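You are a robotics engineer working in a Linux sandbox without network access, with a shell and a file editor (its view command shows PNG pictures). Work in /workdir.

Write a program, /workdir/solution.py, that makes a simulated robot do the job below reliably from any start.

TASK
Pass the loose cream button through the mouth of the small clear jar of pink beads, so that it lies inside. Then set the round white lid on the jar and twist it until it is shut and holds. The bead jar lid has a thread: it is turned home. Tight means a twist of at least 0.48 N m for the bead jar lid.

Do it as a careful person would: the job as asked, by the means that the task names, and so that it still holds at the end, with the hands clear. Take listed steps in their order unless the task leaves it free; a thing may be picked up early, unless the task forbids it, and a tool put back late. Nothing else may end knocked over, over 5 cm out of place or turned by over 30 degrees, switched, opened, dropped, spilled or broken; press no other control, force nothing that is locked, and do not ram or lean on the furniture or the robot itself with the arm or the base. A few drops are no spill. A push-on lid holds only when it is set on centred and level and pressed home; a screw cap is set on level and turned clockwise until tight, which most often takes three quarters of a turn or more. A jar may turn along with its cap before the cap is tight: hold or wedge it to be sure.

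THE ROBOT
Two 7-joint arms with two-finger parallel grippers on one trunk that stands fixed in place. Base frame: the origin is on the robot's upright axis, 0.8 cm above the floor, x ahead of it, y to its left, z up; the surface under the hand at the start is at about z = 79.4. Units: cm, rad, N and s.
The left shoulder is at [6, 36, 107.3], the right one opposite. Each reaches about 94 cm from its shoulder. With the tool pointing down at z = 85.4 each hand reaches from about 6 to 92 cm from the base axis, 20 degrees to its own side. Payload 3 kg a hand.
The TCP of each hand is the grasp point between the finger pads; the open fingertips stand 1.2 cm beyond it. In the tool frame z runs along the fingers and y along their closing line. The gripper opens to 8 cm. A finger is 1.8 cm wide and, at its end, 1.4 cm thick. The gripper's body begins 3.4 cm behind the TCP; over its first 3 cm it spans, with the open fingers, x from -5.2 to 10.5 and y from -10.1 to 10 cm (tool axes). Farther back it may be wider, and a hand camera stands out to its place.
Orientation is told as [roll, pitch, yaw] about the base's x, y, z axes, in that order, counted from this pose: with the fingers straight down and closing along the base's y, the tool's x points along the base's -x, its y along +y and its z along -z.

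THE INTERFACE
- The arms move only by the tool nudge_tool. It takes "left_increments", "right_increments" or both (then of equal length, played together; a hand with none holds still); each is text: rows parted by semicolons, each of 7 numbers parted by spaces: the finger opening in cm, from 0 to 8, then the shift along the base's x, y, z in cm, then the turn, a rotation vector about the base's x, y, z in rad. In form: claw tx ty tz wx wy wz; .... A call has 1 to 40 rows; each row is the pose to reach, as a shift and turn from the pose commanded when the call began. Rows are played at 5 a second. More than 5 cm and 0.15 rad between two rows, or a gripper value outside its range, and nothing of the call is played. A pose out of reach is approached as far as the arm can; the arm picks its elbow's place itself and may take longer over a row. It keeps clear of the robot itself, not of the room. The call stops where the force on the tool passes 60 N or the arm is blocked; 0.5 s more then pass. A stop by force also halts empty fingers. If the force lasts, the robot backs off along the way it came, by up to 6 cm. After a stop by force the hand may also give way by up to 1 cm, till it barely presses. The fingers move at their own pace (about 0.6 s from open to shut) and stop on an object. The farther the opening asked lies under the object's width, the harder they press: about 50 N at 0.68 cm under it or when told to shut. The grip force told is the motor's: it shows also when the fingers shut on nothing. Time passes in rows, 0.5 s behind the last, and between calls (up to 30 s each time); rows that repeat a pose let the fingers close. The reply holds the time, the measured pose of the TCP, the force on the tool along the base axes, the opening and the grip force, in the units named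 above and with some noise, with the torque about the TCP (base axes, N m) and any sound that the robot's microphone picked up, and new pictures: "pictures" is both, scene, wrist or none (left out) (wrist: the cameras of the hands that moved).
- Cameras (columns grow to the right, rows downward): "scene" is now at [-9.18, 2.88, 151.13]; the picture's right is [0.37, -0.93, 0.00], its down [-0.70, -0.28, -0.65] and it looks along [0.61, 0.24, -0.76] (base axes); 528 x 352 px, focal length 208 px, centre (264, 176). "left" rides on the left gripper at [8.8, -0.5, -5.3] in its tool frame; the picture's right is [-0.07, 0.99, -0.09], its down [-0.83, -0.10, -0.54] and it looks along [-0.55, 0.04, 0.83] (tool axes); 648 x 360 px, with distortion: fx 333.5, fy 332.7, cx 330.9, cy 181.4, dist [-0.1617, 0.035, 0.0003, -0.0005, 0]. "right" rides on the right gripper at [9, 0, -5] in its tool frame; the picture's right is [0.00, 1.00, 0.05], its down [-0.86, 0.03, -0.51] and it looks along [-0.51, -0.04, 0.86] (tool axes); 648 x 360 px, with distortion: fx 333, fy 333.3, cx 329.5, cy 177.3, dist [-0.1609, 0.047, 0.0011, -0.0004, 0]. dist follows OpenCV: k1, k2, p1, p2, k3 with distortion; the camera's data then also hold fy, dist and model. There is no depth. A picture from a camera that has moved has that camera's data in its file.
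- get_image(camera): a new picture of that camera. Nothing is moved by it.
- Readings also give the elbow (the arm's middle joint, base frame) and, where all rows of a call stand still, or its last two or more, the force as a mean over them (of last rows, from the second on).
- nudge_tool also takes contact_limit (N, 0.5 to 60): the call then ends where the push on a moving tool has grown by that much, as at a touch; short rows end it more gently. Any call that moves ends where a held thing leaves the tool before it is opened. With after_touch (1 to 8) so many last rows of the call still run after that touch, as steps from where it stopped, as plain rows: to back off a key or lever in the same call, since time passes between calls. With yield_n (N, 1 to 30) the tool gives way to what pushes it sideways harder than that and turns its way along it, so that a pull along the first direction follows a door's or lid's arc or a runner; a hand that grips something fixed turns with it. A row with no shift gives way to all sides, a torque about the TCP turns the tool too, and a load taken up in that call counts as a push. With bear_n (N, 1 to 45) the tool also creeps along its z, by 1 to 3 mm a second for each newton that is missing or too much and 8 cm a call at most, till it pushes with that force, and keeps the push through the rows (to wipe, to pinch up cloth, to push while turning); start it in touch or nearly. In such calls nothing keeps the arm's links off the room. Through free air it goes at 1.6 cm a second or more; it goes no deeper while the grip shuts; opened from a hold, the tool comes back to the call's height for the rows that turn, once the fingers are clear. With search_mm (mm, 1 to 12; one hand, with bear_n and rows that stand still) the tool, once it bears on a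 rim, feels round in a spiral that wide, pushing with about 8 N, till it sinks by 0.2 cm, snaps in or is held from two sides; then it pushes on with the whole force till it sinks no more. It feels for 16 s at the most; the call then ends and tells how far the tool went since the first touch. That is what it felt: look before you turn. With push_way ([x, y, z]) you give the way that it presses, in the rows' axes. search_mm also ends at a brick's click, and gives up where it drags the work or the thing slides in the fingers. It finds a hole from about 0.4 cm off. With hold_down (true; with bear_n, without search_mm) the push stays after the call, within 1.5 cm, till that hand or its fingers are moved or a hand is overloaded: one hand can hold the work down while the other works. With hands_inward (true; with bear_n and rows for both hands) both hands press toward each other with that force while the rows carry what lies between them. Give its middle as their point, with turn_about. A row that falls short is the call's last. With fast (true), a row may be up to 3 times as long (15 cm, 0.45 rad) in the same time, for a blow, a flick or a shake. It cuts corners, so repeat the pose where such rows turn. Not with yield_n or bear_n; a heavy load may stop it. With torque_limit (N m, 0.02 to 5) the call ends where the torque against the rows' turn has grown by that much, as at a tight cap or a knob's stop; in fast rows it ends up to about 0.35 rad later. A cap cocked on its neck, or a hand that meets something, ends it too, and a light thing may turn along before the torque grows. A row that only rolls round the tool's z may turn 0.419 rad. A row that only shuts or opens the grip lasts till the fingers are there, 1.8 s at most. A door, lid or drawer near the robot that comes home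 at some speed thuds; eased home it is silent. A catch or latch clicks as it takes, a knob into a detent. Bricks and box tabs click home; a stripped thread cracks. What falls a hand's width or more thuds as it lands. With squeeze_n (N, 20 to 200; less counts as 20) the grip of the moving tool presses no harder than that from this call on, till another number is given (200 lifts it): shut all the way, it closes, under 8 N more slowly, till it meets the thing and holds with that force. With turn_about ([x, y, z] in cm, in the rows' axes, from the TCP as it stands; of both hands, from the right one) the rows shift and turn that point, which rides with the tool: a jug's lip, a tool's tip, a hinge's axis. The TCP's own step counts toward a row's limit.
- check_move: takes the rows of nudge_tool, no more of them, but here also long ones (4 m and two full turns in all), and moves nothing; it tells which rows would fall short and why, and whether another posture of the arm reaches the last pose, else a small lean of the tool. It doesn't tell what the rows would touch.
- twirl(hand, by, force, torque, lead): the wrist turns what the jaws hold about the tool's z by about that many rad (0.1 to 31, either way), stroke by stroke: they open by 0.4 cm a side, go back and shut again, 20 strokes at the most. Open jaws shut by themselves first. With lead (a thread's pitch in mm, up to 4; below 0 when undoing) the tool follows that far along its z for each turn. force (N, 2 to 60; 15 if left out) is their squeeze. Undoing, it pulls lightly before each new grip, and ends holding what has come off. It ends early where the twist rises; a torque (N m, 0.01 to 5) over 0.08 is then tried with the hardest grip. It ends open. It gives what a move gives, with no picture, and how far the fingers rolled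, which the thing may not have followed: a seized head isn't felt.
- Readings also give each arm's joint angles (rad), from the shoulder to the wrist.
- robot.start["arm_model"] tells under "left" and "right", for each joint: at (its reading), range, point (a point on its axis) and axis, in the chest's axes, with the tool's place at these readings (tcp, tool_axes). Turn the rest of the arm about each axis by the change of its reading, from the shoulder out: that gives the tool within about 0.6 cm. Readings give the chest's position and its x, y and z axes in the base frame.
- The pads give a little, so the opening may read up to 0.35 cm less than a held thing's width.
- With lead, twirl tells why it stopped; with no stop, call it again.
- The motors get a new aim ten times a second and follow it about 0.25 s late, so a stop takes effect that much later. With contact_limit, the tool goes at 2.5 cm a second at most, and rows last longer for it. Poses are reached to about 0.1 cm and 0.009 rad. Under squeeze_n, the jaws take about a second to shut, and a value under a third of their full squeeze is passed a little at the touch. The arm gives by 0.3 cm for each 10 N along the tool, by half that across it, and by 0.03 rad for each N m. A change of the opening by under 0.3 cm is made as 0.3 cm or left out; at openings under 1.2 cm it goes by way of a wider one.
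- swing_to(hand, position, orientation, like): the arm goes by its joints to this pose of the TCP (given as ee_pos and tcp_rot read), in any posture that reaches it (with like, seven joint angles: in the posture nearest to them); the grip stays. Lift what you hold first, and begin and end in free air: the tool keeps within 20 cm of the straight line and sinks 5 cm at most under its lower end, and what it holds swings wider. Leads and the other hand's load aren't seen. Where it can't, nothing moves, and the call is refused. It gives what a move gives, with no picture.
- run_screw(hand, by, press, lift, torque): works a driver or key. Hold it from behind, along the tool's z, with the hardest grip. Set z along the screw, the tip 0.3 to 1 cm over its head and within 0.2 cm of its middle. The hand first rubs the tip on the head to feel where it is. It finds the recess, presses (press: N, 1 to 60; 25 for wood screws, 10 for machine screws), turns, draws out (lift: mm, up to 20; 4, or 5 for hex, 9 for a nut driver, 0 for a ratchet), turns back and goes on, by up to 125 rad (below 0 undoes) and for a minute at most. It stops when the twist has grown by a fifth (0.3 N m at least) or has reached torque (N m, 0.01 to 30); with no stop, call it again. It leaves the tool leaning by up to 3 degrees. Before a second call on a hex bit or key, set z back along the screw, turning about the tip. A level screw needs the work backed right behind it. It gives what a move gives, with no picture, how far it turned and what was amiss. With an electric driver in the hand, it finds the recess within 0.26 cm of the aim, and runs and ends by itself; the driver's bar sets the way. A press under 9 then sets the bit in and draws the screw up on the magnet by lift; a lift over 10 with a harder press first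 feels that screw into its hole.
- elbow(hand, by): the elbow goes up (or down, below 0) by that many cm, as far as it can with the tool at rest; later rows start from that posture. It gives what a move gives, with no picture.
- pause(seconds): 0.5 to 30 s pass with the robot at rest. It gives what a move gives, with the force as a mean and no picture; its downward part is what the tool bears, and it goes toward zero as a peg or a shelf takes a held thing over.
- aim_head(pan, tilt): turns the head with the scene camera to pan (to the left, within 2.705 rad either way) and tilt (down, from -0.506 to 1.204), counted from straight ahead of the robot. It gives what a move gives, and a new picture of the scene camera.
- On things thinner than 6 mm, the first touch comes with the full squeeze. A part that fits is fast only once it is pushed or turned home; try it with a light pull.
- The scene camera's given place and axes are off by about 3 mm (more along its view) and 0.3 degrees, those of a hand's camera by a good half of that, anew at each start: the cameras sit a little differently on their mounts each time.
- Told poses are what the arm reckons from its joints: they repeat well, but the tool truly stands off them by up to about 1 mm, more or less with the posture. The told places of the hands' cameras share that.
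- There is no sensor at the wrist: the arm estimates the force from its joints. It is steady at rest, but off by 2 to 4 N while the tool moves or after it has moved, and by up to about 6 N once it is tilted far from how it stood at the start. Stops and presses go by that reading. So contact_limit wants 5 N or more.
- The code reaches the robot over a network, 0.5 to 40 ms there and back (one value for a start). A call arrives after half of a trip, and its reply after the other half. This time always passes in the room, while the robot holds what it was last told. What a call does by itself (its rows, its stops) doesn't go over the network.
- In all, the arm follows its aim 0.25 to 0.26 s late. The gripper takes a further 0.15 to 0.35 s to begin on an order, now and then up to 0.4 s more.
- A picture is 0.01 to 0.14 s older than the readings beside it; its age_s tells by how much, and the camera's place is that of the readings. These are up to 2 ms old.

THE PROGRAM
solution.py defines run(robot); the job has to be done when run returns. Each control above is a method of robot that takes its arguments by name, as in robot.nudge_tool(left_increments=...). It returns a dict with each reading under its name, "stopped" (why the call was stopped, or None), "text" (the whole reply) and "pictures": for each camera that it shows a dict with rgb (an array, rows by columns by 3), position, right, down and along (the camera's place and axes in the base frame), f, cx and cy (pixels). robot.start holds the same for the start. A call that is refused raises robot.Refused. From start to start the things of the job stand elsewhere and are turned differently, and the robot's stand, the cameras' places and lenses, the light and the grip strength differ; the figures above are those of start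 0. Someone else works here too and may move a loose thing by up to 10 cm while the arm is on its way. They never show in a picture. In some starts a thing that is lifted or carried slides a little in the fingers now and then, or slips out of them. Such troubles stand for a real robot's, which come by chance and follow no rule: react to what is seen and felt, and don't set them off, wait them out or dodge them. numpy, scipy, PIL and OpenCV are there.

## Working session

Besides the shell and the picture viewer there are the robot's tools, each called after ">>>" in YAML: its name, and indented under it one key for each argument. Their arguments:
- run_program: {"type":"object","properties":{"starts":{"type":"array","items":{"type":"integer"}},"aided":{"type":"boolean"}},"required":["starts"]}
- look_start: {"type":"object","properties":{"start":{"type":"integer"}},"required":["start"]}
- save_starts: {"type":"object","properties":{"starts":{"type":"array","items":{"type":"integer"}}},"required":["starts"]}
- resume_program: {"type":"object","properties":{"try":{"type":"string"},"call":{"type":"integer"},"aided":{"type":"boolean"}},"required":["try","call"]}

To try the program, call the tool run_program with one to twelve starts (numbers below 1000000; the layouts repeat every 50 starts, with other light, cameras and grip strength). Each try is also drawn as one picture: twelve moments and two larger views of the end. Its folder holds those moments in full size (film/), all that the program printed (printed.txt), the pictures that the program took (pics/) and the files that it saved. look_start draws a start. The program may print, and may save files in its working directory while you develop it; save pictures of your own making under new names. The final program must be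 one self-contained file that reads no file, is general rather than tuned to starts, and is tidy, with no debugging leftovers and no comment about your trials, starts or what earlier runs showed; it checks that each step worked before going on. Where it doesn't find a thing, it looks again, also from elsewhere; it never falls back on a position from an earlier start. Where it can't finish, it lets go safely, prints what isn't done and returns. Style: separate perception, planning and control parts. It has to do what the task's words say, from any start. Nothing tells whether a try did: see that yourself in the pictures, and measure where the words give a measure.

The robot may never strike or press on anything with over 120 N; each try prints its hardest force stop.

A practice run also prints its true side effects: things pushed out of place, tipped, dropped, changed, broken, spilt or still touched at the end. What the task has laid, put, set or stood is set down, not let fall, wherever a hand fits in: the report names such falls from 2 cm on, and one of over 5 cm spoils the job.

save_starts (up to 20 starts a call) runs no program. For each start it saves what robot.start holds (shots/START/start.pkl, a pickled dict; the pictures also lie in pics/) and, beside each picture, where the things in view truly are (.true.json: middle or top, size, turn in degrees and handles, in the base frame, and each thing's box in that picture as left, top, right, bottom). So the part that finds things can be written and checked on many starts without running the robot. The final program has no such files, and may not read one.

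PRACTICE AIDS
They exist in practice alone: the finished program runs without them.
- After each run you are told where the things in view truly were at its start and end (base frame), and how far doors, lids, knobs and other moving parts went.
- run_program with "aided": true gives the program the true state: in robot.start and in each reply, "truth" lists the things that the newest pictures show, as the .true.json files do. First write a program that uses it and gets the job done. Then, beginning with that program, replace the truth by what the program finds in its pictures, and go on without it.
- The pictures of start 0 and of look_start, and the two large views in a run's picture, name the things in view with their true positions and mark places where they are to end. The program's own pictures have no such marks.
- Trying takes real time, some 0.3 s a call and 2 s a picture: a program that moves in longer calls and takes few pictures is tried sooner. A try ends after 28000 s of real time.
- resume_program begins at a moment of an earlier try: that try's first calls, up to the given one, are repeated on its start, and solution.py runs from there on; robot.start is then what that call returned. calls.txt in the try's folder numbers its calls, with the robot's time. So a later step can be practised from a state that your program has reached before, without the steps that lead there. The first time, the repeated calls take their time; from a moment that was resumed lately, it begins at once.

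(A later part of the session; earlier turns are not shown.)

```bash
cd /workdir && cat src/d_ctrl.py
```

```text
# =============================================================================
# Control
# =============================================================================

class Setback(Exception):
    """A step has not worked."""


class Link:
    """The robot, with its newest readings."""

    def __init__(self, robot):
        self.robot, self.readings = robot, dict(robot.start)

    def call(self, control, **arguments):
        try:
            reply = getattr(self.robot, control)(**arguments)
        except self.robot.Refused as refusal:
            raise Setback(f"{control} was refused: {refusal}") from refusal
        self.readings.update(reply)
        dev_reply(control, arguments, reply)  # DEV
        return reply


class Arm:
    """One arm with its gripper and its camera."""

    def __init__(self, link, hand):
        self.link, self.hand = link, hand
        self.yaw = 0.0              # as last commanded, not wrapped
        self.opening = WIDE_OPEN    # as last commanded
        self.camera_error = None    # along and across the hand's heading, once measured
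        self.build = Build(hand, link.readings, self.pose.position, self.axes)

    def read(self, name):
        return np.array(self.link.readings[f"{self.hand}_{name}"], float)

    @property
    def axes(self):
        return Rotation.from_euler("xyz", self.read("tcp_rot")).as_matrix() @ FINGERS_DOWN

    @property
    def pose(self):
        _, lean, yaw = self.read("tcp_rot")
        return Pose(self.read("ee_pos"), np.unwrap([self.yaw, yaw])[1], lean)

    @property
    def gap(self):
        return float(self.read("finger_gap"))

    @property
    def holding(self):
        return self.opening == 0 and self.gap > 0.15

    def twist_about(self, axis):
        """The torque on the hand about an upright axis."""
        lever = self.pose.position - at(axis, 0.0)
        return float(self.read("ft_torque")[2] + np.cross(lever / 100, self.read("contact_force"))[2])

    def look(self):
        self.link.call("pause", seconds=0.5)
        picture = self.link.call("get_image", camera=self.hand)["pictures"][self.hand]
        return View(picture, self.pose.position, self.axes, self.gap)

    def _rows(self, poses):
        rows = [[self.opening, *(pose.position - self.pose.position),
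                 *Rotation.from_matrix(pose.axes @ self.axes.T).as_rotvec()] for pose in poses]
        return {f"{self.hand}_increments": "; ".join(" ".join(f"{v:.4f}" for v in row) for row in rows)}

    def _steps(self, corners, stride, turn):
        legs = zip([self.pose, *corners], corners)
        return [step for start, end in legs for step in start.steps_to(end, stride, turn)]

    def can_follow(self, corners):
        reply = self.link.call("check_move", **self._rows(self._steps(corners, 15.0, 0.45)))
        return "every row is in reach" in reply["text"]

    def play(self, poses, **options):
        """Run through closely spaced poses; tell why that stopped, if it did."""
        for first in range(0, len(poses), 20):
            stopped = self.link.call("nudge_tool", **self._rows(poses[first:first + 20]), **options)["stopped"]
            self.yaw = self.pose.yaw
            if stopped:
                return stopped
        return None

    def move(self, *corners, **options):
        """Go straight from corner to corner; nothing may be in the way."""
        pace = (2.0, 0.1) if self.holding else (4.0, 0.13)
        stopped = self.play(self._steps(corners, *pace), **options)
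        if stopped:
            raise Setback(stopped)
        if np.linalg.norm(self.pose.position - corners[-1].position) > 1.0:
            raise Setback(f"the {self.hand} hand falls short of its goal")

    def swing_to(self, goal):
        """Go by the joints, into an easy posture."""
        stopped = self.link.call("swing_to", hand=self.hand, position=goal.position.tolist(),
                                 orientation=[0.0, goal.lean, goal.yaw], like=self.build.easy_posture)["stopped"]
        self.yaw = goal.yaw
        if stopped:
            raise Setback(stopped)

    def move_gently(self, goal):
        self.move(goal, contact_limit=10)

    def settle_on(self, goal):
        """Take out what is left of the error after a move."""
        for _ in range(3):
            if level_distance(self.pose.position, goal.position) > 0.03:
                self.move(goal)

    def lower(self, onto, force=6.0):
        """Sink slowly toward a pose below; tell whether something was touched."""
        stopped = self.play(self._steps([onto], 0.15, 0.1), contact_limit=force)
        if stopped and "as much as was asked" not in stopped:
            raise Setback(stopped)
        return bool(stopped)

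    def feel_round(self):
        """Press lightly and go round in a spiral till the hand sinks."""
        self.stand(bear_n=8, search_mm=5)

    def rise(self, by):
        self.move(self.pose.shifted(by * UP))

    def turn_about(self, axis, angle):
        """Turn on by a small angle about an upright axis, and stand till the forces are steady."""
        row = f"{self.opening:.2f} 0 0 0 0 0 {angle:.4f}"
        pivot = [*map(float, axis - self.pose.position[:2]), 0.0]
        reply = self.link.call("nudge_tool", **{f"{self.hand}_increments": "; ".join([row] * 4)}, turn_about=pivot)
        if reply["stopped"]:
            raise Setback(reply["stopped"])

    def stand(self, **options):
        row = f"{self.opening:.2f} 0 0 0 0 0 0"
        self.link.call("nudge_tool", **{f"{self.hand}_increments": "; ".join([row] * 3)}, **options)

    def set_fingers(self, opening, **options):
        self.opening = min(opening, WIDE_OPEN)
        self.stand(**options)

    def ease_open(self):
        """Take off the squeeze first, then open by small steps."""
        gap = self.gap
        for more in (0.05, 0.4, 0.8, 1.5):
            self.set_fingers(gap + more)

    def grip(self, thing, force):
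        self.set_fingers(0.0, squeeze_n=force)
        self.check_grip(thing)

    def check_grip(self, thing):
        if abs(self.gap + PAD_GIVE - 2 * thing.radius) > 0.3 + 0.1 * thing.radius:
            raise Setback(f"the {thing.kind} is not between the fingers (they are {self.gap:.2f} cm apart)")


class Job:
    """The steps of the task."""

    def __init__(self, robot):
        self.link = Link(robot)
        self.arms = [Arm(self.link, hand) for hand in ("left", "right")]
        self.scene = Scene()
        self.surveys = 0
        self.button_taken = False
        self.seat_height = None     # of the lid, before it is turned
        self.turned = 0.0
        self.way_back = {}  # for each arm that is at a thing: how to put it down or let go of it

    def run(self):
        steps = [("putting the button into the jar", self.put_button_in),
                 ("setting the lid on the jar", self.seat_lid),
                 ("turning the lid home", self.turn_lid_home),
                 ("tightening the lid", self.tighten_lid)]
        while steps and self.attempt(*steps[0]):
            steps.pop(0)
        self.attempt("taking the hands away", self.rest_arms)
        print("Not done: " + ", ".join(name for name, _ in steps) if steps else "The job is done.")

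    def attempt(self, name, step):
        for _ in range(ATTEMPTS):
            try:
                self.let_go()
                step()
                print("   ok:", name, self.link.readings["clock"])  # DEV
                return True
            except Setback as setback:
                print(f"Setback in {name}: {setback}")
        return False

    # ---- Getting about ------------------------------------------------------

    def route(self, arm, goal, start=None):
        return route(arm.build.shape(WIDE_OPEN), start or arm.pose, goal, self.scene)

    def travel(self, arm, goal):
        """Cross over the things, then come down among them with care."""
        *crossing, _ = self.route(arm, goal)
        arm.move(*crossing)
        if crossing[-1].position[2] > goal.position[2]:
            arm.move_gently(goal)

    def rest_arms(self, but=None):
        for arm in self.arms:
            rest = rest_pose(arm.build)
            if arm is not but and np.linalg.norm(arm.pose.position - rest.position) > 1.0:
                height = rest.position[2] - 6.0 if self.scene.table is None else self.scene.table + 24.0
                arm.rise(max(height - arm.pose.position[2], 0.0))
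                arm.swing_to(rest)

    def let_go(self):
        """Put down what is carried and draw the hands back from the things."""
        while self.way_back:
            self.way_back.popitem()[1]()

    # ---- Finding things -----------------------------------------------------

    def survey(self, *needed):
        """Look over the whole table, unless the places of these things are known."""
        scene = self.scene
        if all(getattr(scene, kind) for kind in needed):
            return
        self.rest_arms()
        shift = SURVEY_SHIFTS[self.surveys % len(SURVEY_SHIFTS)]
        self.surveys += 1
        views = []
        for poses in survey_poses([arm.build for arm in self.arms], shift):
            # The hand that goes outward moves first.
            for arm, pose in sorted(zip(self.arms, poses), key=lambda pair: -abs(pair[1].position[1])):
                arm.opening = WIDE_OPEN
                arm.move(pose)
                views.append(arm.look())
        if scene.table is None:
            scene.table = table_height(views)
        scene.glasses = find_glasses(views, scene.table)
        for kind in needed:
            if getattr(scene, kind) is None:
                model = scene.model(kind)
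                xy = find_anywhere(views, model, away_from=scene.obstacles() if kind == "button" else ())
                if xy is None:
                    raise Setback(f"the {kind} is nowhere to be seen")
                setattr(scene, kind, replace(model, xy=xy))
        print("   survey", round(scene.table, 2), [(t.kind, t.xy) for t in scene.obstacles()])  # DEV

    def look_down_on(self, arm, thing, yaw, higher=0.0):
        pose = arm.build.looking_from(at(thing.xy, self.scene.table + 19.0 + higher), yaw, 0.15)
        *crossing, _ = self.route(arm, pose)
        arm.move(*crossing, pose.shifted(UP * rise_to_clear(arm.build.shape(WIDE_OPEN), [pose], self.scene)))
        return arm.look()

    def sight(self, arm, thing, yaw):
        """Bring the camera right over a thing, which may have been moved; tell where it shows."""
        higher = 0.0
        for _ in range(5):
            view = self.look_down_on(arm, thing, yaw, higher)
            xy = find_near(view, thing, 2.0)
            if xy is None:
                xy = find_near(view, thing, 13.0)
            if xy is None:
                if higher:
                    break
                higher = 14.0
            elif higher or level_distance(xy, thing.xy) > 0.8:
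                thing.xy, higher = xy, 0.0
            else:
                outline = fit_outline(view, replace(thing, xy=xy))
                if outline:
                    thing.radius = outline[1]
                    return outline[0]
                break
        self.scene.lose(thing)
        raise Setback(f"the {thing.kind} is no longer where it was")

    def locate(self, arm, thing):
        """Measure a thing's place; the first time from opposite sides, for the camera's own error."""
        bearing = arm.build.bearing(thing.xy)
        yaws = sorted((bearing - np.pi / 2, bearing + np.pi / 2), key=lambda yaw: abs(yaw - arm.pose.yaw))
        frame = np.array([heading(yaws[0])[:2], heading(yaws[0] + np.pi / 2)[:2]])
        seen = self.sight(arm, thing, yaws[0])
        if arm.camera_error is None:
            error = frame @ (seen - self.sight(arm, thing, yaws[1])) / 2
            if np.linalg.norm(error) > 0.7:
                raise Setback(f"the {thing.kind} has moved between two looks")
            arm.camera_error = error
        thing.xy = seen - arm.camera_error @ frame
        dev_check("locate", thing, arm.camera_error)  # DEV

    # ---- Taking things ------------------------------------------------------

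    def carrier_for(self, thing):
        """The arm that is to bring a thing to the jar; the other one makes room."""
        arm = max(self.arms, key=lambda arm: merit_as_carrier(arm.build, thing, self.scene))
        self.rest_arms(but=arm)
        return arm

    def reach_for(self, arm, thing):
        """Bring the open fingers just over a thing; give the pose for gripping it."""
        arm.set_fingers(thing.opening)
        self.locate(arm, thing)
        for _, grasp in top_grasps(arm.build, thing, self.scene)[:20]:
            if arm.can_follow(self.route(arm, grasp)):
                break
        else:
            raise Setback(f"the {arm.hand} hand has no way to grip the {thing.kind}")
        print("   grasp", arm.hand, round(_, 2), round(grasp.yaw, 2), grasp.lean)  # DEV
        hover = grasp.shifted(1.8 * UP)
        self.travel(arm, hover)
        arm.settle_on(hover)
        if not shows_in_place(arm.look(), thing, 0.8):
            raise Setback(f"the {thing.kind} is no longer under the fingers")
        return grasp

    def pick_up(self, arm, thing, force):
        """Grip a thing where the fingers are; give the middle of its underside in the tool frame."""
        place = arm.pose

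        def put_back():
            arm.set_fingers(0.0)
            if arm.holding:
                self.travel(arm, place.shifted(2.0 * UP))
                arm.lower(place)
            else:
                thing.xy, thing.foot = arm.pose.position[:2], self.scene.table
            arm.ease_open()

        self.way_back[arm] = put_back
        arm.grip(thing, force)
        thing.resize((arm.gap + PAD_GIVE) / 2)
        return (at(thing.xy, thing.foot) - arm.pose.position) @ arm.axes * (1, 0, 1)

    def release_jar(self, arm):
        """Let go of the jar or of its lid; if it clings to a pad, set it back and try again."""
        for _ in range(4):
            before, gap = arm.look(), arm.gap
            arm.ease_open()
            if not has_shifted(before, arm.look(), self.scene.lid, arm.axes[:, 1] * (arm.gap - gap) / 2):
                return
            print("   !! clings")  # DEV
            arm.set_fingers(0.0, squeeze_n=20)
        arm.ease_open()

    # ---- The button ---------------------------------------------------------

    def put_button_in(self):
        scene = self.scene
        if self.button_taken and self.sees_button_inside():
            return
        self.survey("jar", "lid", "button")
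        button, jar = scene.button, scene.jar
        arm = self.carrier_for(button)
        self.locate(arm, jar)
        grasp = self.reach_for(arm, button)
        if not arm.lower(grasp.shifted(-1.2 * UP)):
            raise Setback("the fingers do not meet the table")
        if not self.button_taken:
            scene.shift_level(arm.pose.fingertip_height - scene.table)
        arm.rise(0.08)
        held = self.pick_up(arm, button, 20)
        self.button_taken = True

        self.locate(arm, jar)
        arm.check_grip(button)
        yaw = free_yaw(arm.build, arm.pose.yaw, scene)
        on_rim = Pose.placing((held[0], 0.0, FINGERTIP), at(jar.xy, jar.top), yaw)
        self.travel(arm, on_rim.shifted(1.5 * UP))
        arm.settle_on(on_rim.shifted(1.5 * UP))
        if not (shows_in_place(arm.look(), jar, 1.5) and arm.lower(on_rim.shifted(-1.3 * UP), force=5.0)):
            raise Setback("the jar's mouth is not under the fingers")
        jar.height = arm.pose.fingertip_height - jar.foot
        arm.rise(0.3)
        del self.way_back[arm]
        arm.set_fingers(arm.gap + 0.6)
        button.xy = jar.xy
        dev_check("rim", jar, scene.table)  # DEV
        if not self.sees_button_inside():
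            raise Setback("the button does not show in the jar")

    def sees_button_inside(self):
        self.survey("jar")
        scene, arm = self.scene, self.arm_at(self.scene.jar)
        self.locate(arm, scene.jar)
        inside = shows_button_inside(arm.look(), scene.jar, scene.button or scene.model("button"))
        if inside:
            scene.button = None
        return inside

    def arm_at(self, thing):
        """The arm that is at work near a thing, else the one that reaches it best."""
        arm = min(self.arms, key=lambda arm: (level_distance(arm.pose.position, thing.xy) > 12.0,
                                              arm.build.stretch(thing)))
        self.rest_arms(but=arm)
        return arm

    # ---- The lid ------------------------------------------------------------

    def seat_lid(self):
        scene = self.scene
        self.survey("jar", "lid")
        lid, jar = scene.lid, scene.jar
        arm = self.carrier_for(lid)
        grasp = self.reach_for(arm, lid)
        if arm.lower(grasp) and arm.pose.position[2] > grasp.position[2] + 0.35:
            raise Setback("the fingers have come down on the lid")
        held = self.pick_up(arm, lid, 40)
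        jar.radius = lid.radius

        self.locate(arm, jar)
        jar.xy = jar.xy + dev_offset()  # DEV
        self.lower_onto_neck(arm, held)
        lid.xy, lid.foot = arm.pose.to_base(held)[:2], arm.pose.to_base(held)[2]
        del self.way_back[arm]
        self.release_jar(arm)
        self.feel_lid_top(arm)
        if lid.foot > jar.top - NECK_DEPTH / 2:
            raise Setback("the lid lies on the rim, not round the neck")
        jar.xy, scene.lid_seated, self.seat_height = lid.xy, True, lid.foot

    def lower_onto_neck(self, arm, held):
        """Set the lid down on the jar; if it stops on the rim, feel round till it sinks over the neck."""
        jar = self.scene.jar
        on_rim = Pose.placing(held, at(jar.xy, jar.top), free_yaw(arm.build, arm.pose.yaw, self.scene))
        self.travel(arm, on_rim.shifted(1.2 * UP))
        arm.check_grip(self.scene.lid)
        if not shows_in_place(arm.look(), jar, 1.5):
            raise Setback("the jar is no longer under the lid")
        arm.settle_on(on_rim.shifted(1.2 * UP))
        if not arm.lower(on_rim.shifted(-2 * NECK_DEPTH * UP)):
            raise Setback("the lid does not meet the jar")
        print("   touch", np.round(arm.pose.position - on_rim.position, 2))  # DEV
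        if arm.pose.position[2] > on_rim.position[2] - NECK_DEPTH / 2:
            arm.feel_round()
            print("   felt round", np.round(arm.pose.position - on_rim.position, 2), self.link.readings["stopped"])  # DEV

    def feel_lid_top(self, arm):
        """Measure the lid's height by a light press of the fingertips on its middle."""
        lid = self.scene.lid
        above = Pose(at(lid.xy, lid.top + FINGERTIP + 1.2), arm.pose.yaw)
        arm.move(arm.pose.at_height(above.position[2]), above)
        arm.set_fingers(1.5)
        if not arm.lower(above.shifted(-3.0 * UP)):
            self.scene.lose(lid)
            raise Setback("the lid is not on the jar")
        lid.foot = arm.pose.fingertip_height - lid.height
        print("   lid below rim", round(self.scene.jar.top - lid.foot, 2))  # DEV
        arm.rise(1.0)

    def locate_closed_jar(self):
        """Find the jar anew, by its lid; give the arm that has looked."""
        self.survey("lid")
        arm = self.arm_at(self.scene.lid)
        self.locate(arm, self.scene.lid)
        self.scene.jar.xy = self.scene.lid.xy
        return arm

    def turn_lid_home(self):
        """Turn the lid down its thread from above, bearing on it so that the jar stands still."""
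        arm, lid = self.locate_closed_jar(), self.scene.lid
        first, last = turning_arc(arm.build, self.scene)
        while self.turned < TURN_HOME - 0.01:
            stroke = min(first - last, TURN_HOME / 2, TURN_HOME - self.turned)
            arm.set_fingers(lid.opening)
            self.travel(arm, Pose(at(lid.xy, lid.top - LID_GRIP_DEPTH + FINGERTIP), first))
            self.way_back[arm] = lambda: self.release_jar(arm)
            arm.grip(lid, 40)
            before = arm.pose
            self.turned += stroke
            arm.move(replace(before, yaw=before.yaw - stroke), bear_n=15)
            lid.foot += arm.pose.position[2] - before.position[2]
            print("   stroke", np.round(arm.pose.position - before.position, 2), arm.read("contact_force"))  # DEV
            self.let_go()
        self.feel_lid_top(arm)
        if lid.foot > self.seat_height - 0.12:
            self.turned = 0.0
            raise Setback("the thread has not drawn the lid down")

    def tighten_lid(self):
        """Hold the jar with one hand and twist the lid tight with the other."""
        self.locate_closed_jar()
        self.rest_arms()
        jar, lid = self.scene.jar, self.scene.lid
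        holder, hold, twister, twist = self.plan_tightening()
        self.come_beside(holder, hold.poses(jar.xy)[0])
        if not shows_in_place(holder.look(), lid, 1.0):
            raise Setback("the jar is no longer before the fingers")
        self.close_in(holder, *hold.poses(jar.xy), release=lambda: self.release_jar(holder))
        holder.grip(jar, 200)
        beside, wound_up = twist.poses(jar.xy, TWIST_STROKE / 2)
        self.come_beside(twister, beside)
        self.close_in(twister, beside, wound_up, release=twister.ease_open)
        for _ in range(16):
            most = self.twist_stroke(holder, twister)
            if most > TWIST_ENOUGH:
                break
            twister.ease_open()
            twister.move_gently(wound_up)
        else:
            raise Setback("the lid does not get tight")
        self.let_go()
        if not shows_in_place(holder.look(), lid, 1.5):
            raise Setback("the jar does not stand where it was let go")
        print(f"The lid is tightened with {most:.2f} N m.")

    def plan_tightening(self):
        options = [(merit, holder, hold, twister, twist)
                   for holder, twister in (self.arms, self.arms[::-1])
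                   for merit, hold, twist in tightening_grasps(holder.build, twister.build, self.scene)]
        axis = self.scene.jar.xy
        for _, holder, hold, twister, twist in sorted(options, key=lambda option: -option[0]):
            ways = ((holder, hold.poses(axis)),
                    (twister, twist.poses(axis, TWIST_STROKE / 2) + twist.poses(axis, -TWIST_STROKE / 2)[1:]))
            if all(arm.can_follow(self.route(arm, poses[0]) + poses[1:]) for arm, poses in ways):
                print("   plan", round(_, 2), holder.hand, np.round([*vars(hold).values(), *vars(twist).values()], 2))  # DEV
                return holder, hold, twister, twist
        raise Setback("the hands cannot both get at the jar")

    def come_beside(self, arm, beside):
        arm.set_fingers(WIDE_OPEN)
        self.travel(arm, beside)

    def close_in(self, arm, beside, grasp, release):
        def back_off():
            if arm.holding:
                release()
            arm.set_fingers(WIDE_OPEN)
            arm.move(beside)

        self.way_back[arm] = back_off
        arm.move_gently(grasp)
        arm.settle_on(grasp)

    def twist_stroke(self, holder, twister):
        """Turn the lid on in small steps; give the greatest twist that both hands have felt."""
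        axis = self.scene.jar.xy
        idle = [arm.twist_about(axis) for arm in (holder, twister)]
        twister.grip(self.scene.lid, 200)
        turned, twist, most = 0.0, 0.0, 0.0
        while turned < TWIST_STROKE and twist < TWIST_AIM:
            step = 0.03 if twist < 0.3 else 0.012
            twister.turn_about(axis, -step)
            turned += step
            felt = [idle[0] - holder.twist_about(axis), twister.twist_about(axis) - idle[1]]
            print("%.2f/%.2f" % tuple(felt), end=" ")  # DEV
            twist = min(felt)
            most = max(most, twist)
        print(holder.gap, twister.gap, holder.read("grasp_force"), holder.read("contact_force"))  # DEV
        return most


def run(robot):
    Job(robot).run()
```

```bash
cd /workdir && cat src/c_plan.py src/z_dev.py build.sh
```

```text
# =============================================================================
# Planning
# =============================================================================

class Build:
    """The shape and the range of one arm's hand."""

    def __init__(self, hand, start, tcp, tool_axes):
        model, camera = start["arm_model"][hand], start["pictures"][hand]
        self.side = 1 if hand == "left" else -1
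        self.shoulder = np.add(start["chest position"], model["point"][0])
        self.easy_posture = [*model["at"][:6], 0.0]
        self.wrist_range = sorted(self.side * np.array(model["range"][6]))
        self.lens = (camera["position"] - tcp) @ tool_axes
        sight = camera["along"] @ tool_axes
        self.camera_tilt = float(np.arctan2(-sight[0], sight[2]))
        housing = self.lens - 1.45 * sight
        sway = Rotation.from_euler("y", -self.camera_tilt)
        self.body = np.vstack([
            self._box((-2.1, -10.2, -10.5), (2.1, 10.2, -3.4)),         # gripper
            self._box((-5.2, -1.5, -8.0), (-2.1, 1.5, -4.5)),           # plug
            self._box((-4.6, -9.5, -14.0), (4.6, 9.5, -10.5)),          # flange
            self._box((-6.0, -12.0, -28.0), (6.0, 12.0, -14.0), 2.0),   # wrist
            housing + sway.apply(self._box((-1.6,) * 3, (1.6,) * 3)),   # camera
            np.linspace((3.0, 0.0, -8.3), housing + (0, 0, 1), 8)])     # its bracket

    @staticmethod
    def _box(low, high, step=1.1):
        sides = [np.linspace(a, b, int(np.ceil((b - a) / step)) + 1) for a, b in zip(low, high)]
        return np.array(list(product(*sides)))

    def shape(self, opening):
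        """Points that fill the hand, in the tool frame."""
        finger = np.vstack([self._box((-PAD_HALF_WIDTH, 0, -1.5), (PAD_HALF_WIDTH, 1.5, FINGERTIP)),
                            self._box((-1.1, 0, -3.4), (1.1, 2.6, -1.5))]) + (0, opening / 2, 0)
        return np.vstack([self.body, finger, finger * (1, -1, 1)])

    @staticmethod
    def plug_drop(lean):
        """How far the gripper's plug hangs below the TCP when the hand lies nearly flat."""
        return 5.2 * np.sin(lean) - 4.5 * np.cos(lean)

    def bearing(self, xy):
        """The yaw at which the wrist is at ease over a place."""
        return float(np.arctan2(xy[1] - self.shoulder[1], xy[0] - self.shoulder[0]))

    def yaws(self, xy):
        """The yaws that the wrist allows over a place, fingers down."""
        return self.bearing(xy) + np.arange(self.wrist_range[0] + 0.5, self.wrist_range[1] - 0.5, 0.15)

    def stretch(self, *things):
        return max(level_distance(thing.xy, self.shoulder) for thing in things)

    def looking_from(self, eye, yaw, tilt):
        """The pose whose camera is at `eye` and looks `tilt` ahead of straight down."""
        return Pose.placing(self.lens, eye, yaw, self.camera_tilt - tilt)


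def clearance(points, things):
    """The least distance between the points and the things."""
    least = np.inf
    for thing in things:
        aside = np.linalg.norm(points[:, :2] - thing.xy, axis=1) - thing.radius
        above = points[:, 2] - thing.top
        outside = np.hypot(np.maximum(aside, 0), np.maximum(above, 0))
        least = min(least, (outside + np.minimum(np.maximum(aside, above), 0)).min())
    return float(least)


def rise_to_clear(shape, poses, scene):
    """By how much the poses must rise for the hand to pass over everything."""
    points = np.vstack([pose.to_base(shape) for pose in poses])
    floor = np.full(len(points), scene.table + CROSSING_HEIGHT)
    for thing in scene.obstacles():
        over = np.linalg.norm(points[:, :2] - thing.xy, axis=1) < thing.radius + 3.0
        floor[over] = np.maximum(floor[over], thing.top + 2.0)
    return max(0.0, float((floor - points[:, 2]).max()))


def route(shape, start, goal, scene):
    """Corners of a way to `goal`: straight up, across over everything, straight down."""
    ends = [pose.shifted(UP * rise_to_clear(shape, [pose], scene)) for pose in (start, goal)]
    rise = rise_to_clear(shape, ends[0].steps_to(ends[1], 2.0, 0.15), scene)
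    return [pose.shifted(UP * rise) for pose in ends] + [goal]


def rest_pose(build):
    return Pose(np.array([36.0, 48.0 * build.side, 118.0]), 0.0)


def survey_poses(builds, shift):
    """Poses of both hands from which their cameras cover the work area."""
    stations = ((30, 0.35, 42, -42), (30, 0.35, 15, -15), (48, 0.2, 2, -48), (48, 0.2, 30, -24))
    return [[build.looking_from(np.array([x, left if build.side > 0 else right, 122.0]) + shift, 0.0, tilt)
             for build in builds] for x, tilt, left, right in stations]


def top_grasps(build, thing, scene):
    """Poses for taking a flat thing from above, the best first, as (merit, pose)."""
    shape, obstacles = build.shape(thing.opening), scene.beside(thing)
    tips = thing.top - min(thing.height, LID_GRIP_DEPTH)
    leans = (0.0, 0.18, 0.35, 0.5, 0.65) if thing.kind == "button" else (0.0,)
    grasps = []
    for yaw, lean in product(build.yaws(thing.xy), leans):
        # Leaning fingers reach down with the corners of their pads only.
        contact = np.array([-0.5 - 0.4 * lean if lean else 0.0, 0.0, FINGERTIP])
        pose = Pose.placing(contact, at(thing.xy, tips), yaw, lean)
        pose = pose.shifted((tips - pose.fingertip_height) * UP)
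        room = clearance(pose.to_base(shape), obstacles)
        if room > 0.4:
            grasps.append((min(room, 2.0) - 3.0 * lean - 0.2 * abs(yaw - build.bearing(thing.xy)), pose))
    return sorted(grasps, key=lambda grasp: -grasp[0])


def merit_as_carrier(build, thing, scene):
    """How well an arm can take a thing and bring it to the jar."""
    grasps, stretch = top_grasps(build, thing, scene), build.stretch(thing, scene.jar)
    return (grasps[0][0] if grasps else -3.0) - 0.02 * stretch - 0.5 * max(stretch - 72.0, 0.0)


def yaws_over_jar(build, scene):
    """The yaws, in rising order, at which a hand on top of the jar is clear of the glasses."""
    shape, jar = build.shape(WIDE_OPEN), scene.jar
    return [yaw for yaw in build.yaws(jar.xy)
            if clearance(Pose(at(jar.xy, jar.top), yaw).to_base(shape), scene.glasses) > 1.0]


def free_yaw(build, near, scene):
    return min(yaws_over_jar(build, scene) or [near], key=lambda yaw: abs(yaw - near))


def turning_arc(build, scene):
    """First and last yaw of the longest clockwise turn that a hand can make on top of the jar."""
    bearing = build.bearing(scene.jar.xy)
    yaws = np.array([yaw for yaw in yaws_over_jar(build, scene) if abs(yaw - bearing) < 1.6])
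    arc = max(np.split(yaws, np.nonzero(np.diff(yaws) > 0.2)[0] + 1), key=len)
    return (arc[-1], arc[0]) if len(arc) > 3 else None


@dataclass
class SideGrasp:
    """A grasp on the jar or on its lid by a hand that comes in from the side."""
    yaw: float
    lean: float
    short: float    # how far the TCP stays short of the jar's axis
    z: float

    def poses(self, axis, turned=0.0):
        """Where the approach begins and where it ends."""
        outward = np.sign(self.lean) * heading(self.yaw + turned)
        grasp = Pose(at(axis, self.z) + self.short * outward, self.yaw + turned, self.lean)
        return [grasp.shifted(4.5 * outward + 2.0 * UP), grasp]


def tightening_grasps(holder, twister, scene):
    """Grasps on the jar and on its lid from opposite sides, as (merit, hold, twist)."""
    axis, lid = scene.jar.xy, scene.lid
    twist_z = lid.top - lid.height / 2 + 0.85   # the pads' lowest corners are on the lid
    # The holding hand lies as flat as it can between the table and the other hand's fingers.
    for hold_lean in (1.22, 1.17, 1.12):
        hold_z = scene.table + 0.65 + holder.plug_drop(hold_lean)
        most_skew = np.clip((twist_z - hold_z - 2.5) / 1.6, 0.0, 0.5) - TWIST_STROKE / 2
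        if most_skew > 0.05:
            break
    options = []
    for swing, skew in product(np.arange(-0.9, 0.91, 0.15), (-most_skew, 0.0, most_skew)):
        yaw = holder.side * (np.pi / 2 + swing)
        hold = SideGrasp(yaw, hold_lean, 0.45, hold_z)
        twist = SideGrasp(yaw + holder.side * skew, -0.87, 0.33, twist_z)
        twist_poses = twist.poses(axis, TWIST_STROKE / 2) + twist.poses(axis, -TWIST_STROKE / 2)
        points = np.vstack([pose.to_base(holder.shape(WIDE_OPEN)) for pose in hold.poses(axis)]
                           + [pose.to_base(twister.shape(WIDE_OPEN)) for pose in twist_poses])
        room = clearance(points, scene.glasses)
        # A wrist is at ease when its hand lies across the arm, not along it.
        across = (holder.side * (hold.yaw - holder.bearing(axis)),
                  holder.side * (twist.yaw - twister.bearing(axis)))
        strain = 0.5 * (across[0] - 2.0) ** 2 + 2.0 * min(across[1] - 1.2, 0.0) ** 2
        if room > 0.8:
            options.append((min(room, 4.0) / 2 - strain - abs(skew) - 0.3 * abs(swing), hold, twist))
    return options


DEV_TRUTH = {}
DEV_NAMES = {'lid': 'bead jar lid', 'button': 'button', 'jar': 'bead jar'}
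DEV_REC = []
DEV_N = [0]
np.set_printoptions(precision=2, suppress=True, linewidth=200, legacy='1.25')


def dev_reply(control, arguments, reply):
    t = reply.get('truth')
    if t:
        t = t if isinstance(t, list) else t['things']
        for x in t:
            if 'centre' in x and x['name'] in DEV_NAMES.values():
                DEV_TRUTH[x['name']] = x
    extra = [x for x in reply['text'].split('\n') if any(w in x for w in ('sound', 'heard', 'thud', 'crack', 'click', 'left the', 'slid'))]
    if extra:
        print('   !!', reply.get('clock'), extra)
    hand = arguments.get('hand') or arguments.get('camera') or ('left' if 'left_increments' in arguments else 'right')
    rows = arguments.get(hand + '_increments', '').split(';')
    DEV_N[0] += 1
    if control not in ('pause', 'get_image'):
        with open('log.txt', 'a') as f:
            print(DEV_N[0], reply.get('clock'), control[:5], hand[0], len(rows), np.array(rows[-1].split(), float), {k: v for k, v in arguments.items() if k in ('contact_limit', 'bear_n', 'squeeze_n', 'search_mm')} or '', '->',
                  *[np.array(reply.get(f'{hand}_{k}')) for k in ('ee_pos', 'tcp_rot', 'contact_force', 'finger_gap', 'joint angles')], (reply['stopped'] or '')[:130],
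                  [DEV_TRUTH[n]['centre'] for n in DEV_NAMES.values() if n in DEV_TRUTH],
                  [x[:300] for x in reply['text'].split('\n') if not x.startswith(('left_', 'right_', 'clock', 'chest', 'head', 'left joints', 'right joints', 'stopped', 'truth', 'every row'))] or '', file=f)
    if control == 'check_move' and 'every row is in reach' not in reply['text']:
        print('   check:', reply['text'][:160].replace('\n', ' '))


def dev_check(tag, thing, extra=None):
    t = DEV_TRUTH.get(DEV_NAMES[thing.kind])
    if t:
        print('  ', tag, thing.kind, 'err', thing.xy - t['centre'][:2], 'dia', round(2 * thing.radius, 2), t['size'], 'z', round(thing.foot, 2), round(thing.top, 2), t['foot_top_z'], extra)
    else:
        print('  ', tag, thing.kind, thing.xy, 'dia', round(2 * thing.radius, 2), 'z', round(thing.foot, 2), round(thing.top, 2), extra)


def dev_offset():
    return np.zeros(2)


def dev_wrap():
    import pickle, copy
    g = globals()
    init = View.__init__
    def new_init(self, picture, tcp, tool_axes, gap):
        init(self, picture, tcp, tool_axes, gap)
        self.raw = (picture, tcp, tool_axes, gap)
    View.__init__ = new_init
    depth = [0]
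    def wrap(name):
        f = g[name]
        def w(view, *a, **k):
            args = copy.deepcopy(a)
            depth[0] += 1
            try:
                r = f(view, *a, **k)
            finally:
                depth[0] -= 1
            if not depth[0]:
                DEV_REC.append(dict(f=name, raw=[v.raw for v in view] if isinstance(view, list) else view.raw, args=args, result=copy.deepcopy(r), truth=dict(DEV_TRUTH)))
            return r
        g[name] = w
    for name in list(g):
        if name.startswith(('find_near', 'find_anywhere', 'fit_outline', 'shows_')):
            wrap(name)
    run0 = g['run']
    def run(robot):
        try:
            run0(robot)
        finally:
            for r in DEV_REC:
                r['args'] = [vars(a) if isinstance(a, Thing) else a for a in r['args']]
            pickle.dump(DEV_REC, open('rec.pkl', 'wb'))
    g['run'] = run


dev_wrap()
#!/bin/bash
# ./build.sh dev | final
cd /workdir
if [ "$1" = final ]; then cat src/a_head.py src/b_perc.py src/c_plan.py src/d_ctrl.py | grep -v '# DEV$' > solution.py
else cat src/a_head.py src/b_perc.py src/c_plan.py src/d_ctrl.py src/z_dev.py > solution.py; fi
python -c "import solution" && wc -l solution.py; rm -rf __pycache__
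```

```bash
cd /workdir && cat src/b_perc.py; cat dev/ed.py; cat dev/rec.py
```

```text
# =============================================================================
# Perception
# =============================================================================

class Grid:
    """A level raster: rows run along the base's x, columns along its y."""

    def __init__(self, low, high, step):
        self.low, self.step = np.array(low, float), step
        xs, ys = (np.arange(a, b + step / 2, step) for a, b in zip(low, high))
        self.xy = np.stack(np.meshgrid(xs, ys, indexing="ij"), -1)
        self.shape = self.xy.shape[:2]

    @classmethod
    def around(cls, xy, half, step):
        return cls(np.array(xy[:2]) - half, np.array(xy[:2]) + half, step)

    def peaks(self, score, least, apart):
        """Local maxima above `least` as (value, cell), the best first."""
        top = ndimage.maximum_filter(score, 2 * int(apart / self.step) + 1)
        cells = zip(*np.nonzero((score == top) & (score > least)))
        return sorted(((float(score[c]), c) for c in cells), reverse=True)


class View:
    """One picture of a hand's camera, with the camera's pose and lens."""

    def __init__(self, picture, tcp, tool_axes, gap):
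        self.image = np.log(picture["rgb"].astype(np.float32) + 8.0)
        self.eye = np.array(picture["position"], float)
        self.axes = np.array([picture[k] for k in ("right", "down", "along")], float)
        self.focal = np.array([picture["f"], picture.get("fy", picture["f"])])
        self.centre = np.array([picture["cx"], picture["cy"]]) - 0.5
        self.dist = picture.get("dist", np.zeros(5))
        self.free = np.ones(self.image.shape[:2], np.uint8)  # 0 where a finger is
        outline = ((-0.15, 1.4), (1.6, 1.4), (-0.15, -2.0), (3.0, -2.0), (3.0, -3.5))
        for side in (-1, 1):
            corners = [(x, side * (gap / 2 + y), z) for x in (-1.1, 1.1) for y, z in outline]
            pixels, _ = self.project(tcp + np.array(corners) @ tool_axes.T)
            cv2.fillConvexPoly(self.free, cv2.convexHull(pixels.astype(np.int32)), 0)

    def project(self, points):
        """Pixels of points, and whether the lens model holds for them."""
        local = (points - self.eye) @ self.axes.T
        depth = np.maximum(local[..., 2], 0.1)
        x, y = local[..., 0] / depth, local[..., 1] / depth
        in_front = (local[..., 2] > 0.1) & (x * x + y * y < 2.2)
        r2 = np.minimum(x * x + y * y, 2.2)
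        k1, k2, p1, p2, k3 = self.dist
        radial = 1 + r2 * (k1 + r2 * (k2 + r2 * k3))
        u = x * radial + 2 * p1 * x * y + p2 * (r2 + 2 * x * x)
        v = y * radial + 2 * p2 * x * y + p1 * (r2 + 2 * y * y)
        return np.stack([u, v], -1) * self.focal + self.centre, in_front

    def sample(self, points):
        """Log colours at a 2-D array of points, and which of them are seen."""
        pixels, in_front = self.project(points)
        pixels = np.clip(pixels, -9999, 9999).astype(np.float32)
        colours = cv2.remap(self.image, pixels, None, cv2.INTER_LINEAR,
                            borderMode=cv2.BORDER_REPLICATE)
        return colours, in_front & (cv2.remap(self.free, pixels, None, cv2.INTER_NEAREST) > 0)

    def from_above(self, grid, z):
        """The picture laid out on the level plane at height z."""
        return self.sample(np.dstack([grid.xy, np.full(grid.shape, z)]))


def blur(image, sigma):
    return cv2.GaussianBlur(image, (0, 0), sigma)


def brightness(colours):
    return colours.mean(-1)


def pinkness(colours):
    return colours @ np.float32([1.0, -1.3, 0.3])


def yellowness(colours):
    return colours @ np.float32([0.5, 0.5, -1.0])


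def creaminess(colours):
    return brightness(colours) + yellowness(colours) - pinkness(colours)


# What sets each thing off from its surroundings, and by how much at least.
LOOKS = {"button": (creaminess, 0.2), "lid": (brightness, 0.25), "jar": (pinkness, 0.04)}


def table_height(views):
    """The height of the level plane on which the pictures agree best."""
    def agreement(z, step):
        grid = Grid(*WORK_AREA, step)
        total, squares, count = (np.zeros(grid.shape) for _ in range(3))
        for view in views:
            colours, seen = view.from_above(grid, z)
            grey = brightness(colours)
            detail = np.tanh((blur(grey, 0.8) - blur(grey, 2.5)) / 0.03) * seen
            total += detail
            squares += detail ** 2
            count += seen
        return (total ** 2 - squares).sum() / max((squares * (count - 1)).sum(), 1e-6)

    rough = max(np.arange(60.0, 96.0, 1.5), key=lambda z: agreement(z, 1.0))
    heights = rough + np.arange(-1.8, 1.9, 0.3)
    scores = np.array([agreement(z, 0.4) for z in heights])
    weights = np.maximum(scores - np.sort(scores)[-5], 1e-9)
    return float(heights @ weights / weights.sum())


def mosaic(views, grid, z):
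    """The mean of the pictures on a level plane, and where any of them sees."""
    total, count = np.zeros(grid.shape + (3,), np.float32), np.zeros(grid.shape, np.float32)
    for view in views:
        colours, seen = view.from_above(grid, z)
        shared = seen & (count > 0)
        if shared.sum() > 200:  # Even out exposure and colour cast.
            colours = colours + np.median(total[shared] / count[shared, None] - colours[shared], 0)
        total += colours * seen[..., None]
        count += seen
    return total / np.maximum(count, 1)[..., None], count > 0


def blob_score(values, seen, grid, radius):
    """By how much a round patch exceeds its surroundings on nearly all sides."""
    inner, outer = 0.6 * radius, 1.25 * radius + 0.35
    values = np.where(seen, values, np.nan)

    def shifted(offset):
        return ndimage.shift(values, -offset[:2] / grid.step, order=0, cval=np.nan)

    steps = [np.minimum(values, shifted(inner * way)) - shifted(outer * way) for way in spokes(16)]
    return np.sort(np.nan_to_num(steps), 0)[1:6].mean(0)


def find_blobs(views, grid, model):
    """Patches that look like `model`, the best first, as (score, xy, tint).

    The tint is the patch's colour against the whitest part of the pictures.
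    """
    channel, least = LOOKS[model.kind]
    z = model.foot + 0.3 * model.height if model.kind == "jar" else model.top
    colours, seen = mosaic(views, grid, z)
    if not seen.any():
        return []
    values = blur(channel(colours), 0.1 * model.radius / grid.step + 0.5)
    if model.kind == "jar":  # The button may lie on the beads.
        cover = cv2.getStructuringElement(cv2.MORPH_ELLIPSE, (2 * int(1.6 / grid.step) + 1,) * 2)
        values = cv2.morphologyEx(values, cv2.MORPH_CLOSE, cover)
    score = blob_score(values, seen, grid, model.radius)
    shades = colours[seen]
    white = np.median(shades[brightness(shades) >= np.percentile(brightness(shades), 97)], 0)
    tint = blur(colours, 0.3 * model.radius / grid.step) - white
    blobs = []
    for value, cell in grid.peaks(score, least, 3.0):
        near = np.linalg.norm(grid.xy - grid.xy[cell], axis=2) < model.radius
        blobs.append((value, grid.xy[near & (score > 0.7 * value)].mean(0), tint[cell]))
    return blobs


def find_anywhere(views, model, away_from=()):
    """Where in the work area the thing most likely is, or None."""
    def likeness(score, xy, tint):
        if any(level_distance(xy, other.xy) < other.radius + 0.5 for other in away_from):
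            return 0.0
        if model.kind == "jar":  # Pink, not red.
            return score * (0.08 < pinkness(tint) < 0.5 and yellowness(tint) < 0.22)
        if model.kind == "button" and (yellowness(tint) < 0.05 or pinkness(tint) > 0.08):
            return 0.0
        nearest = sorted(views, key=lambda view: level_distance(view.eye, xy))[:4]
        discs = sum(fit_disc(view, replace(model, xy=xy)) is not None for view in nearest)
        return score * min(discs, 2)

    blobs = find_blobs(views, Grid(*WORK_AREA, 0.2), model)[:8]
    rated = [(likeness(*blob), blob[1]) for blob in blobs]
    score, xy = max(rated, key=lambda pair: pair[0], default=(0.0, None))
    return xy if score > 0 else None


def find_near(view, thing, within):
    """Where the thing shows within so many cm of its known place, or None."""
    grid = Grid.around(thing.xy, within + 2 * thing.radius + 1, 0.1)
    for _, xy, _ in find_blobs([view], grid, thing):
        if level_distance(xy, thing.xy) > within:
            continue
        if thing.kind == "jar":
            return xy
        disc = fit_disc(view, replace(thing, xy=xy))
        if disc:
            return disc[0]
    return None


def fit_disc(view, thing):
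    """Centre and radius of a light disc's top face; None if no disc is there."""
    xy, radius = thing.xy, thing.radius
    channel = LOOKS[thing.kind][0]
    pixel = np.linalg.norm(at(xy, thing.top) - view.eye) / view.focal[0]
    for spread in (0.4, 0.2):
        ways = spokes(72)
        # Only the edge that faces away from the camera stands against the background.
        ways = ways[ways[:, :2] @ (view.eye[:2] - xy) < 1.3 * radius]
        radii = radius * np.linspace(1 - spread, 1 + spread, 81)
        colours, seen = view.sample(at(xy, thing.top) + ways[:, None] * radii[:, None])
        sigma = max(3.0, 0.7 * pixel / (radii[1] - radii[0]))
        fall = -ndimage.gaussian_filter1d(np.exp(channel(colours)), sigma, axis=1, order=1, mode="nearest")
        edge = (xy + ways[:, :2] * radii[fall.argmax(1), None])[seen.all(1)]
        if len(edge) < 24:
            return None
        fit = optimize.least_squares(lambda c: np.linalg.norm(edge - c[:2], axis=1) - c[2],
                                     [*xy, radius], loss="cauchy", f_scale=0.04)
        xy, radius = fit.x[:2], float(fit.x[2])
        if abs(radius / thing.radius - 1) > 0.22:
            return None
    return (xy, radius) if np.mean(np.abs(fit.fun) < 0.03 + 0.015 * radius) > 0.75 else None


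def fit_mouth(view, jar):
    """Centre of the concentric rings that the jar's rim shows from above, or None."""
    rings = spokes(90)[:, None] * np.arange(0.68 * jar.radius, 1.04 * jar.radius, 0.02)[:, None]

    def roundness(xy):
        colours, seen = view.sample(rings + at(xy, jar.top))
        fine, broad = (ndimage.gaussian_filter1d(brightness(colours), sigma, axis=1, order=1, mode="nearest")
                       for sigma in (1.3, 6.0))
        profile = (np.tanh((fine - broad) / 0.015) * seen).mean(0)
        return float(np.sqrt((profile ** 2).mean()))

    xy = jar.xy
    for half, step in ((0.8, 0.04), (0.05, 0.01)):
        xy = max(Grid.around(xy, half, step).xy.reshape(-1, 2), key=roundness)
    print("   mouth", round(roundness(xy), 2), np.round(xy - jar.xy, 2))  # DEV
    return xy if roundness(xy) > 0.17 else None


def fit_outline(view, thing):
    """Exact centre and radius of a thing that is seen from right above, or None."""
    if thing.kind != "jar":
        return fit_disc(view, thing)
    xy = fit_mouth(view, thing)
    return None if xy is None else (xy, thing.radius)


def shows_in_place(view, thing, tolerance):
    """Whether a thing is still at its known place."""
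    xy = find_near(view, thing, tolerance + 1.0)
    print("   in place", thing.kind, None if xy is None else xy - thing.xy)  # DEV
    return xy is not None and level_distance(xy, thing.xy) < tolerance


def has_shifted(before, after, lid, shift):
    """Whether the lid has gone by `shift`, either way, between two pictures from one place."""
    rings = spokes(90)[:, None] * lid.radius * np.linspace(0.7, 1.0, 10)[:, None]
    points = np.vstack([rings + at(lid.xy, z) for z in (lid.foot, lid.top)])
    old, seen_before = before.sample(points)

    def mismatch(offset):
        new, seen = after.sample(points + offset)
        change = brightness(new - old)[seen & seen_before]
        return np.abs(change - np.median(change)).mean() if change.size else np.inf

    print("   shift", np.round([mismatch(k * shift) for k in (-1, 0, 1)], 3).tolist())  # DEV
    return min(mismatch(shift), mismatch(-shift)) < mismatch(0.0)


def shows_button_inside(view, jar, button):
    """Whether a cream patch of the button's size lies on the beads."""
    grid = Grid.around(jar.xy, jar.radius, 0.05)
    colours, seen = view.from_above(grid, jar.foot + 0.5 * jar.height)
    inside = seen & (np.linalg.norm(grid.xy - jar.xy, axis=2) < 0.9 * jar.radius)
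    if not inside.any():
        return False
    colours = blur(colours, 2.0)
    cream = (yellowness(colours) - 2 * pinkness(colours))
    lit = inside & (brightness(colours) > np.percentile(brightness(colours)[inside], 35))
    patch = lit & (cream > np.percentile(cream[lit], 30) + 0.25)
    labels, _ = ndimage.label(ndimage.binary_opening(patch, iterations=2))
    area = max(np.bincount(labels.ravel())[1:], default=0) * grid.step ** 2
    print("   button area", round(area / (np.pi * button.radius ** 2), 2))  # DEV
    return area > 0.25 * np.pi * button.radius ** 2


def find_glasses(views, table):
    """Upright glasses, found by the thin dark circle of their rims."""
    grid = Grid(*WORK_AREA, 0.2)
    kernel = Grid.around((0, 0), 5.6, grid.step).xy
    reach = np.linalg.norm(kernel, axis=2) + 1e-6
    nx, ny = kernel[..., 0] / reach, kernel[..., 1] / reach
    best, size = np.zeros(grid.shape), np.zeros(grid.shape + (2,))
    for height in np.arange(8.0, 12.1, 0.4):
        lines = dark_lines(views, grid, table + height)
        for radius in np.arange(3.3, 5.0, 0.15):
            ring = np.exp(-0.5 * ((reach - radius) / 0.1) ** 2)
            ring /= ring.sum()
            score = sum(cv2.filter2D(part, -1, ring * weight, borderType=cv2.BORDER_CONSTANT)
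                        for part, weight in zip(lines, (nx * nx, 2 * nx * ny, ny * ny)))
            size[score > best] = radius, height
            best = np.maximum(best, score)
    return [Thing("glass", grid.xy[cell], size[cell][0] + 0.4, table, size[cell][1] + 0.6)
            for _, cell in grid.peaks(best, 0.45, 6.0)]


def dark_lines(views, grid, z):
    """Second derivatives of brightness on a level plane, summed over the views."""
    lines, count = np.zeros((3,) + grid.shape, np.float32), np.zeros(grid.shape, np.float32)
    for view in views:
        colours, seen = view.from_above(grid, z)
        seen &= np.linalg.norm(grid.xy - view.eye[:2], axis=2) < 1.2 * (view.eye[2] - z)
        if seen.any():
            grey = blur(brightness(colours), 1.0)
            xx, xy, yy = (cv2.Sobel(grey, -1, k, 2 - k) for k in range(3))
            strength = np.sqrt(xx ** 2 + 2 * xy ** 2 + yy ** 2)
            lines += np.array([xx, xy, yy]) * seen / (strength + 2 * np.median(strength[seen]) + 1e-6)
            count += seen
    return lines / np.sqrt(np.maximum(count, 2))
def edit(p,*pairs):
    p='/workdir/src/'+p+'.py'; s=open(p).read()
    for pr in pairs:
        if len(pr)==2:
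            assert s.count(pr[0])==1,(s.count(pr[0]),pr[0]); s=s.replace(*pr)
        else:
            a=s.index(pr[0]); b=s.index(pr[1],a+1) if pr[1] else len(s); s=s[:a]+pr[2]+s[b:]
    open(p,'w').write(s)
import glob,pickle,sys,time
exec(open('src/a_head.py').read()); exec('\n'.join(l for l in open('src/b_perc.py').read().split('\n') if not l.endswith('# DEV')))
sys.path.insert(0,'dev'); from mont import mont
np.set_printoptions(precision=2,suppress=True,linewidth=200,legacy='1.25')
NM={'lid':'bead jar lid','button':'button','jar':'bead jar'}
def recs(pat):
    for f in sorted(glob.glob(f'runs/{pat}/rec.pkl')):
        n=f.split('/')[1]
        if n<'011': continue
        for i,r in enumerate(pickle.load(open(f,'rb'))):
            r['args']=[Thing(**a) if isinstance(a,dict) else a for a in r['args']]
            r['name']=n.replace('_start','s')+':%d'%i; r['thing']=r['args'][0]
            yield r
def view(r): return [View(*x) for x in r['raw']] if isinstance(r['raw'],list) else View(*r['raw'])
def show(l): return (255*np.clip((np.exp(l)-8)/255,0,1)**0.6)[...,::-1].astype(np.uint8)
def label(im,t):
    im=np.ascontiguousarray(im); cv2.putText(im,t,(3,12),0,0.4,(0,255,0),1); return im
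```

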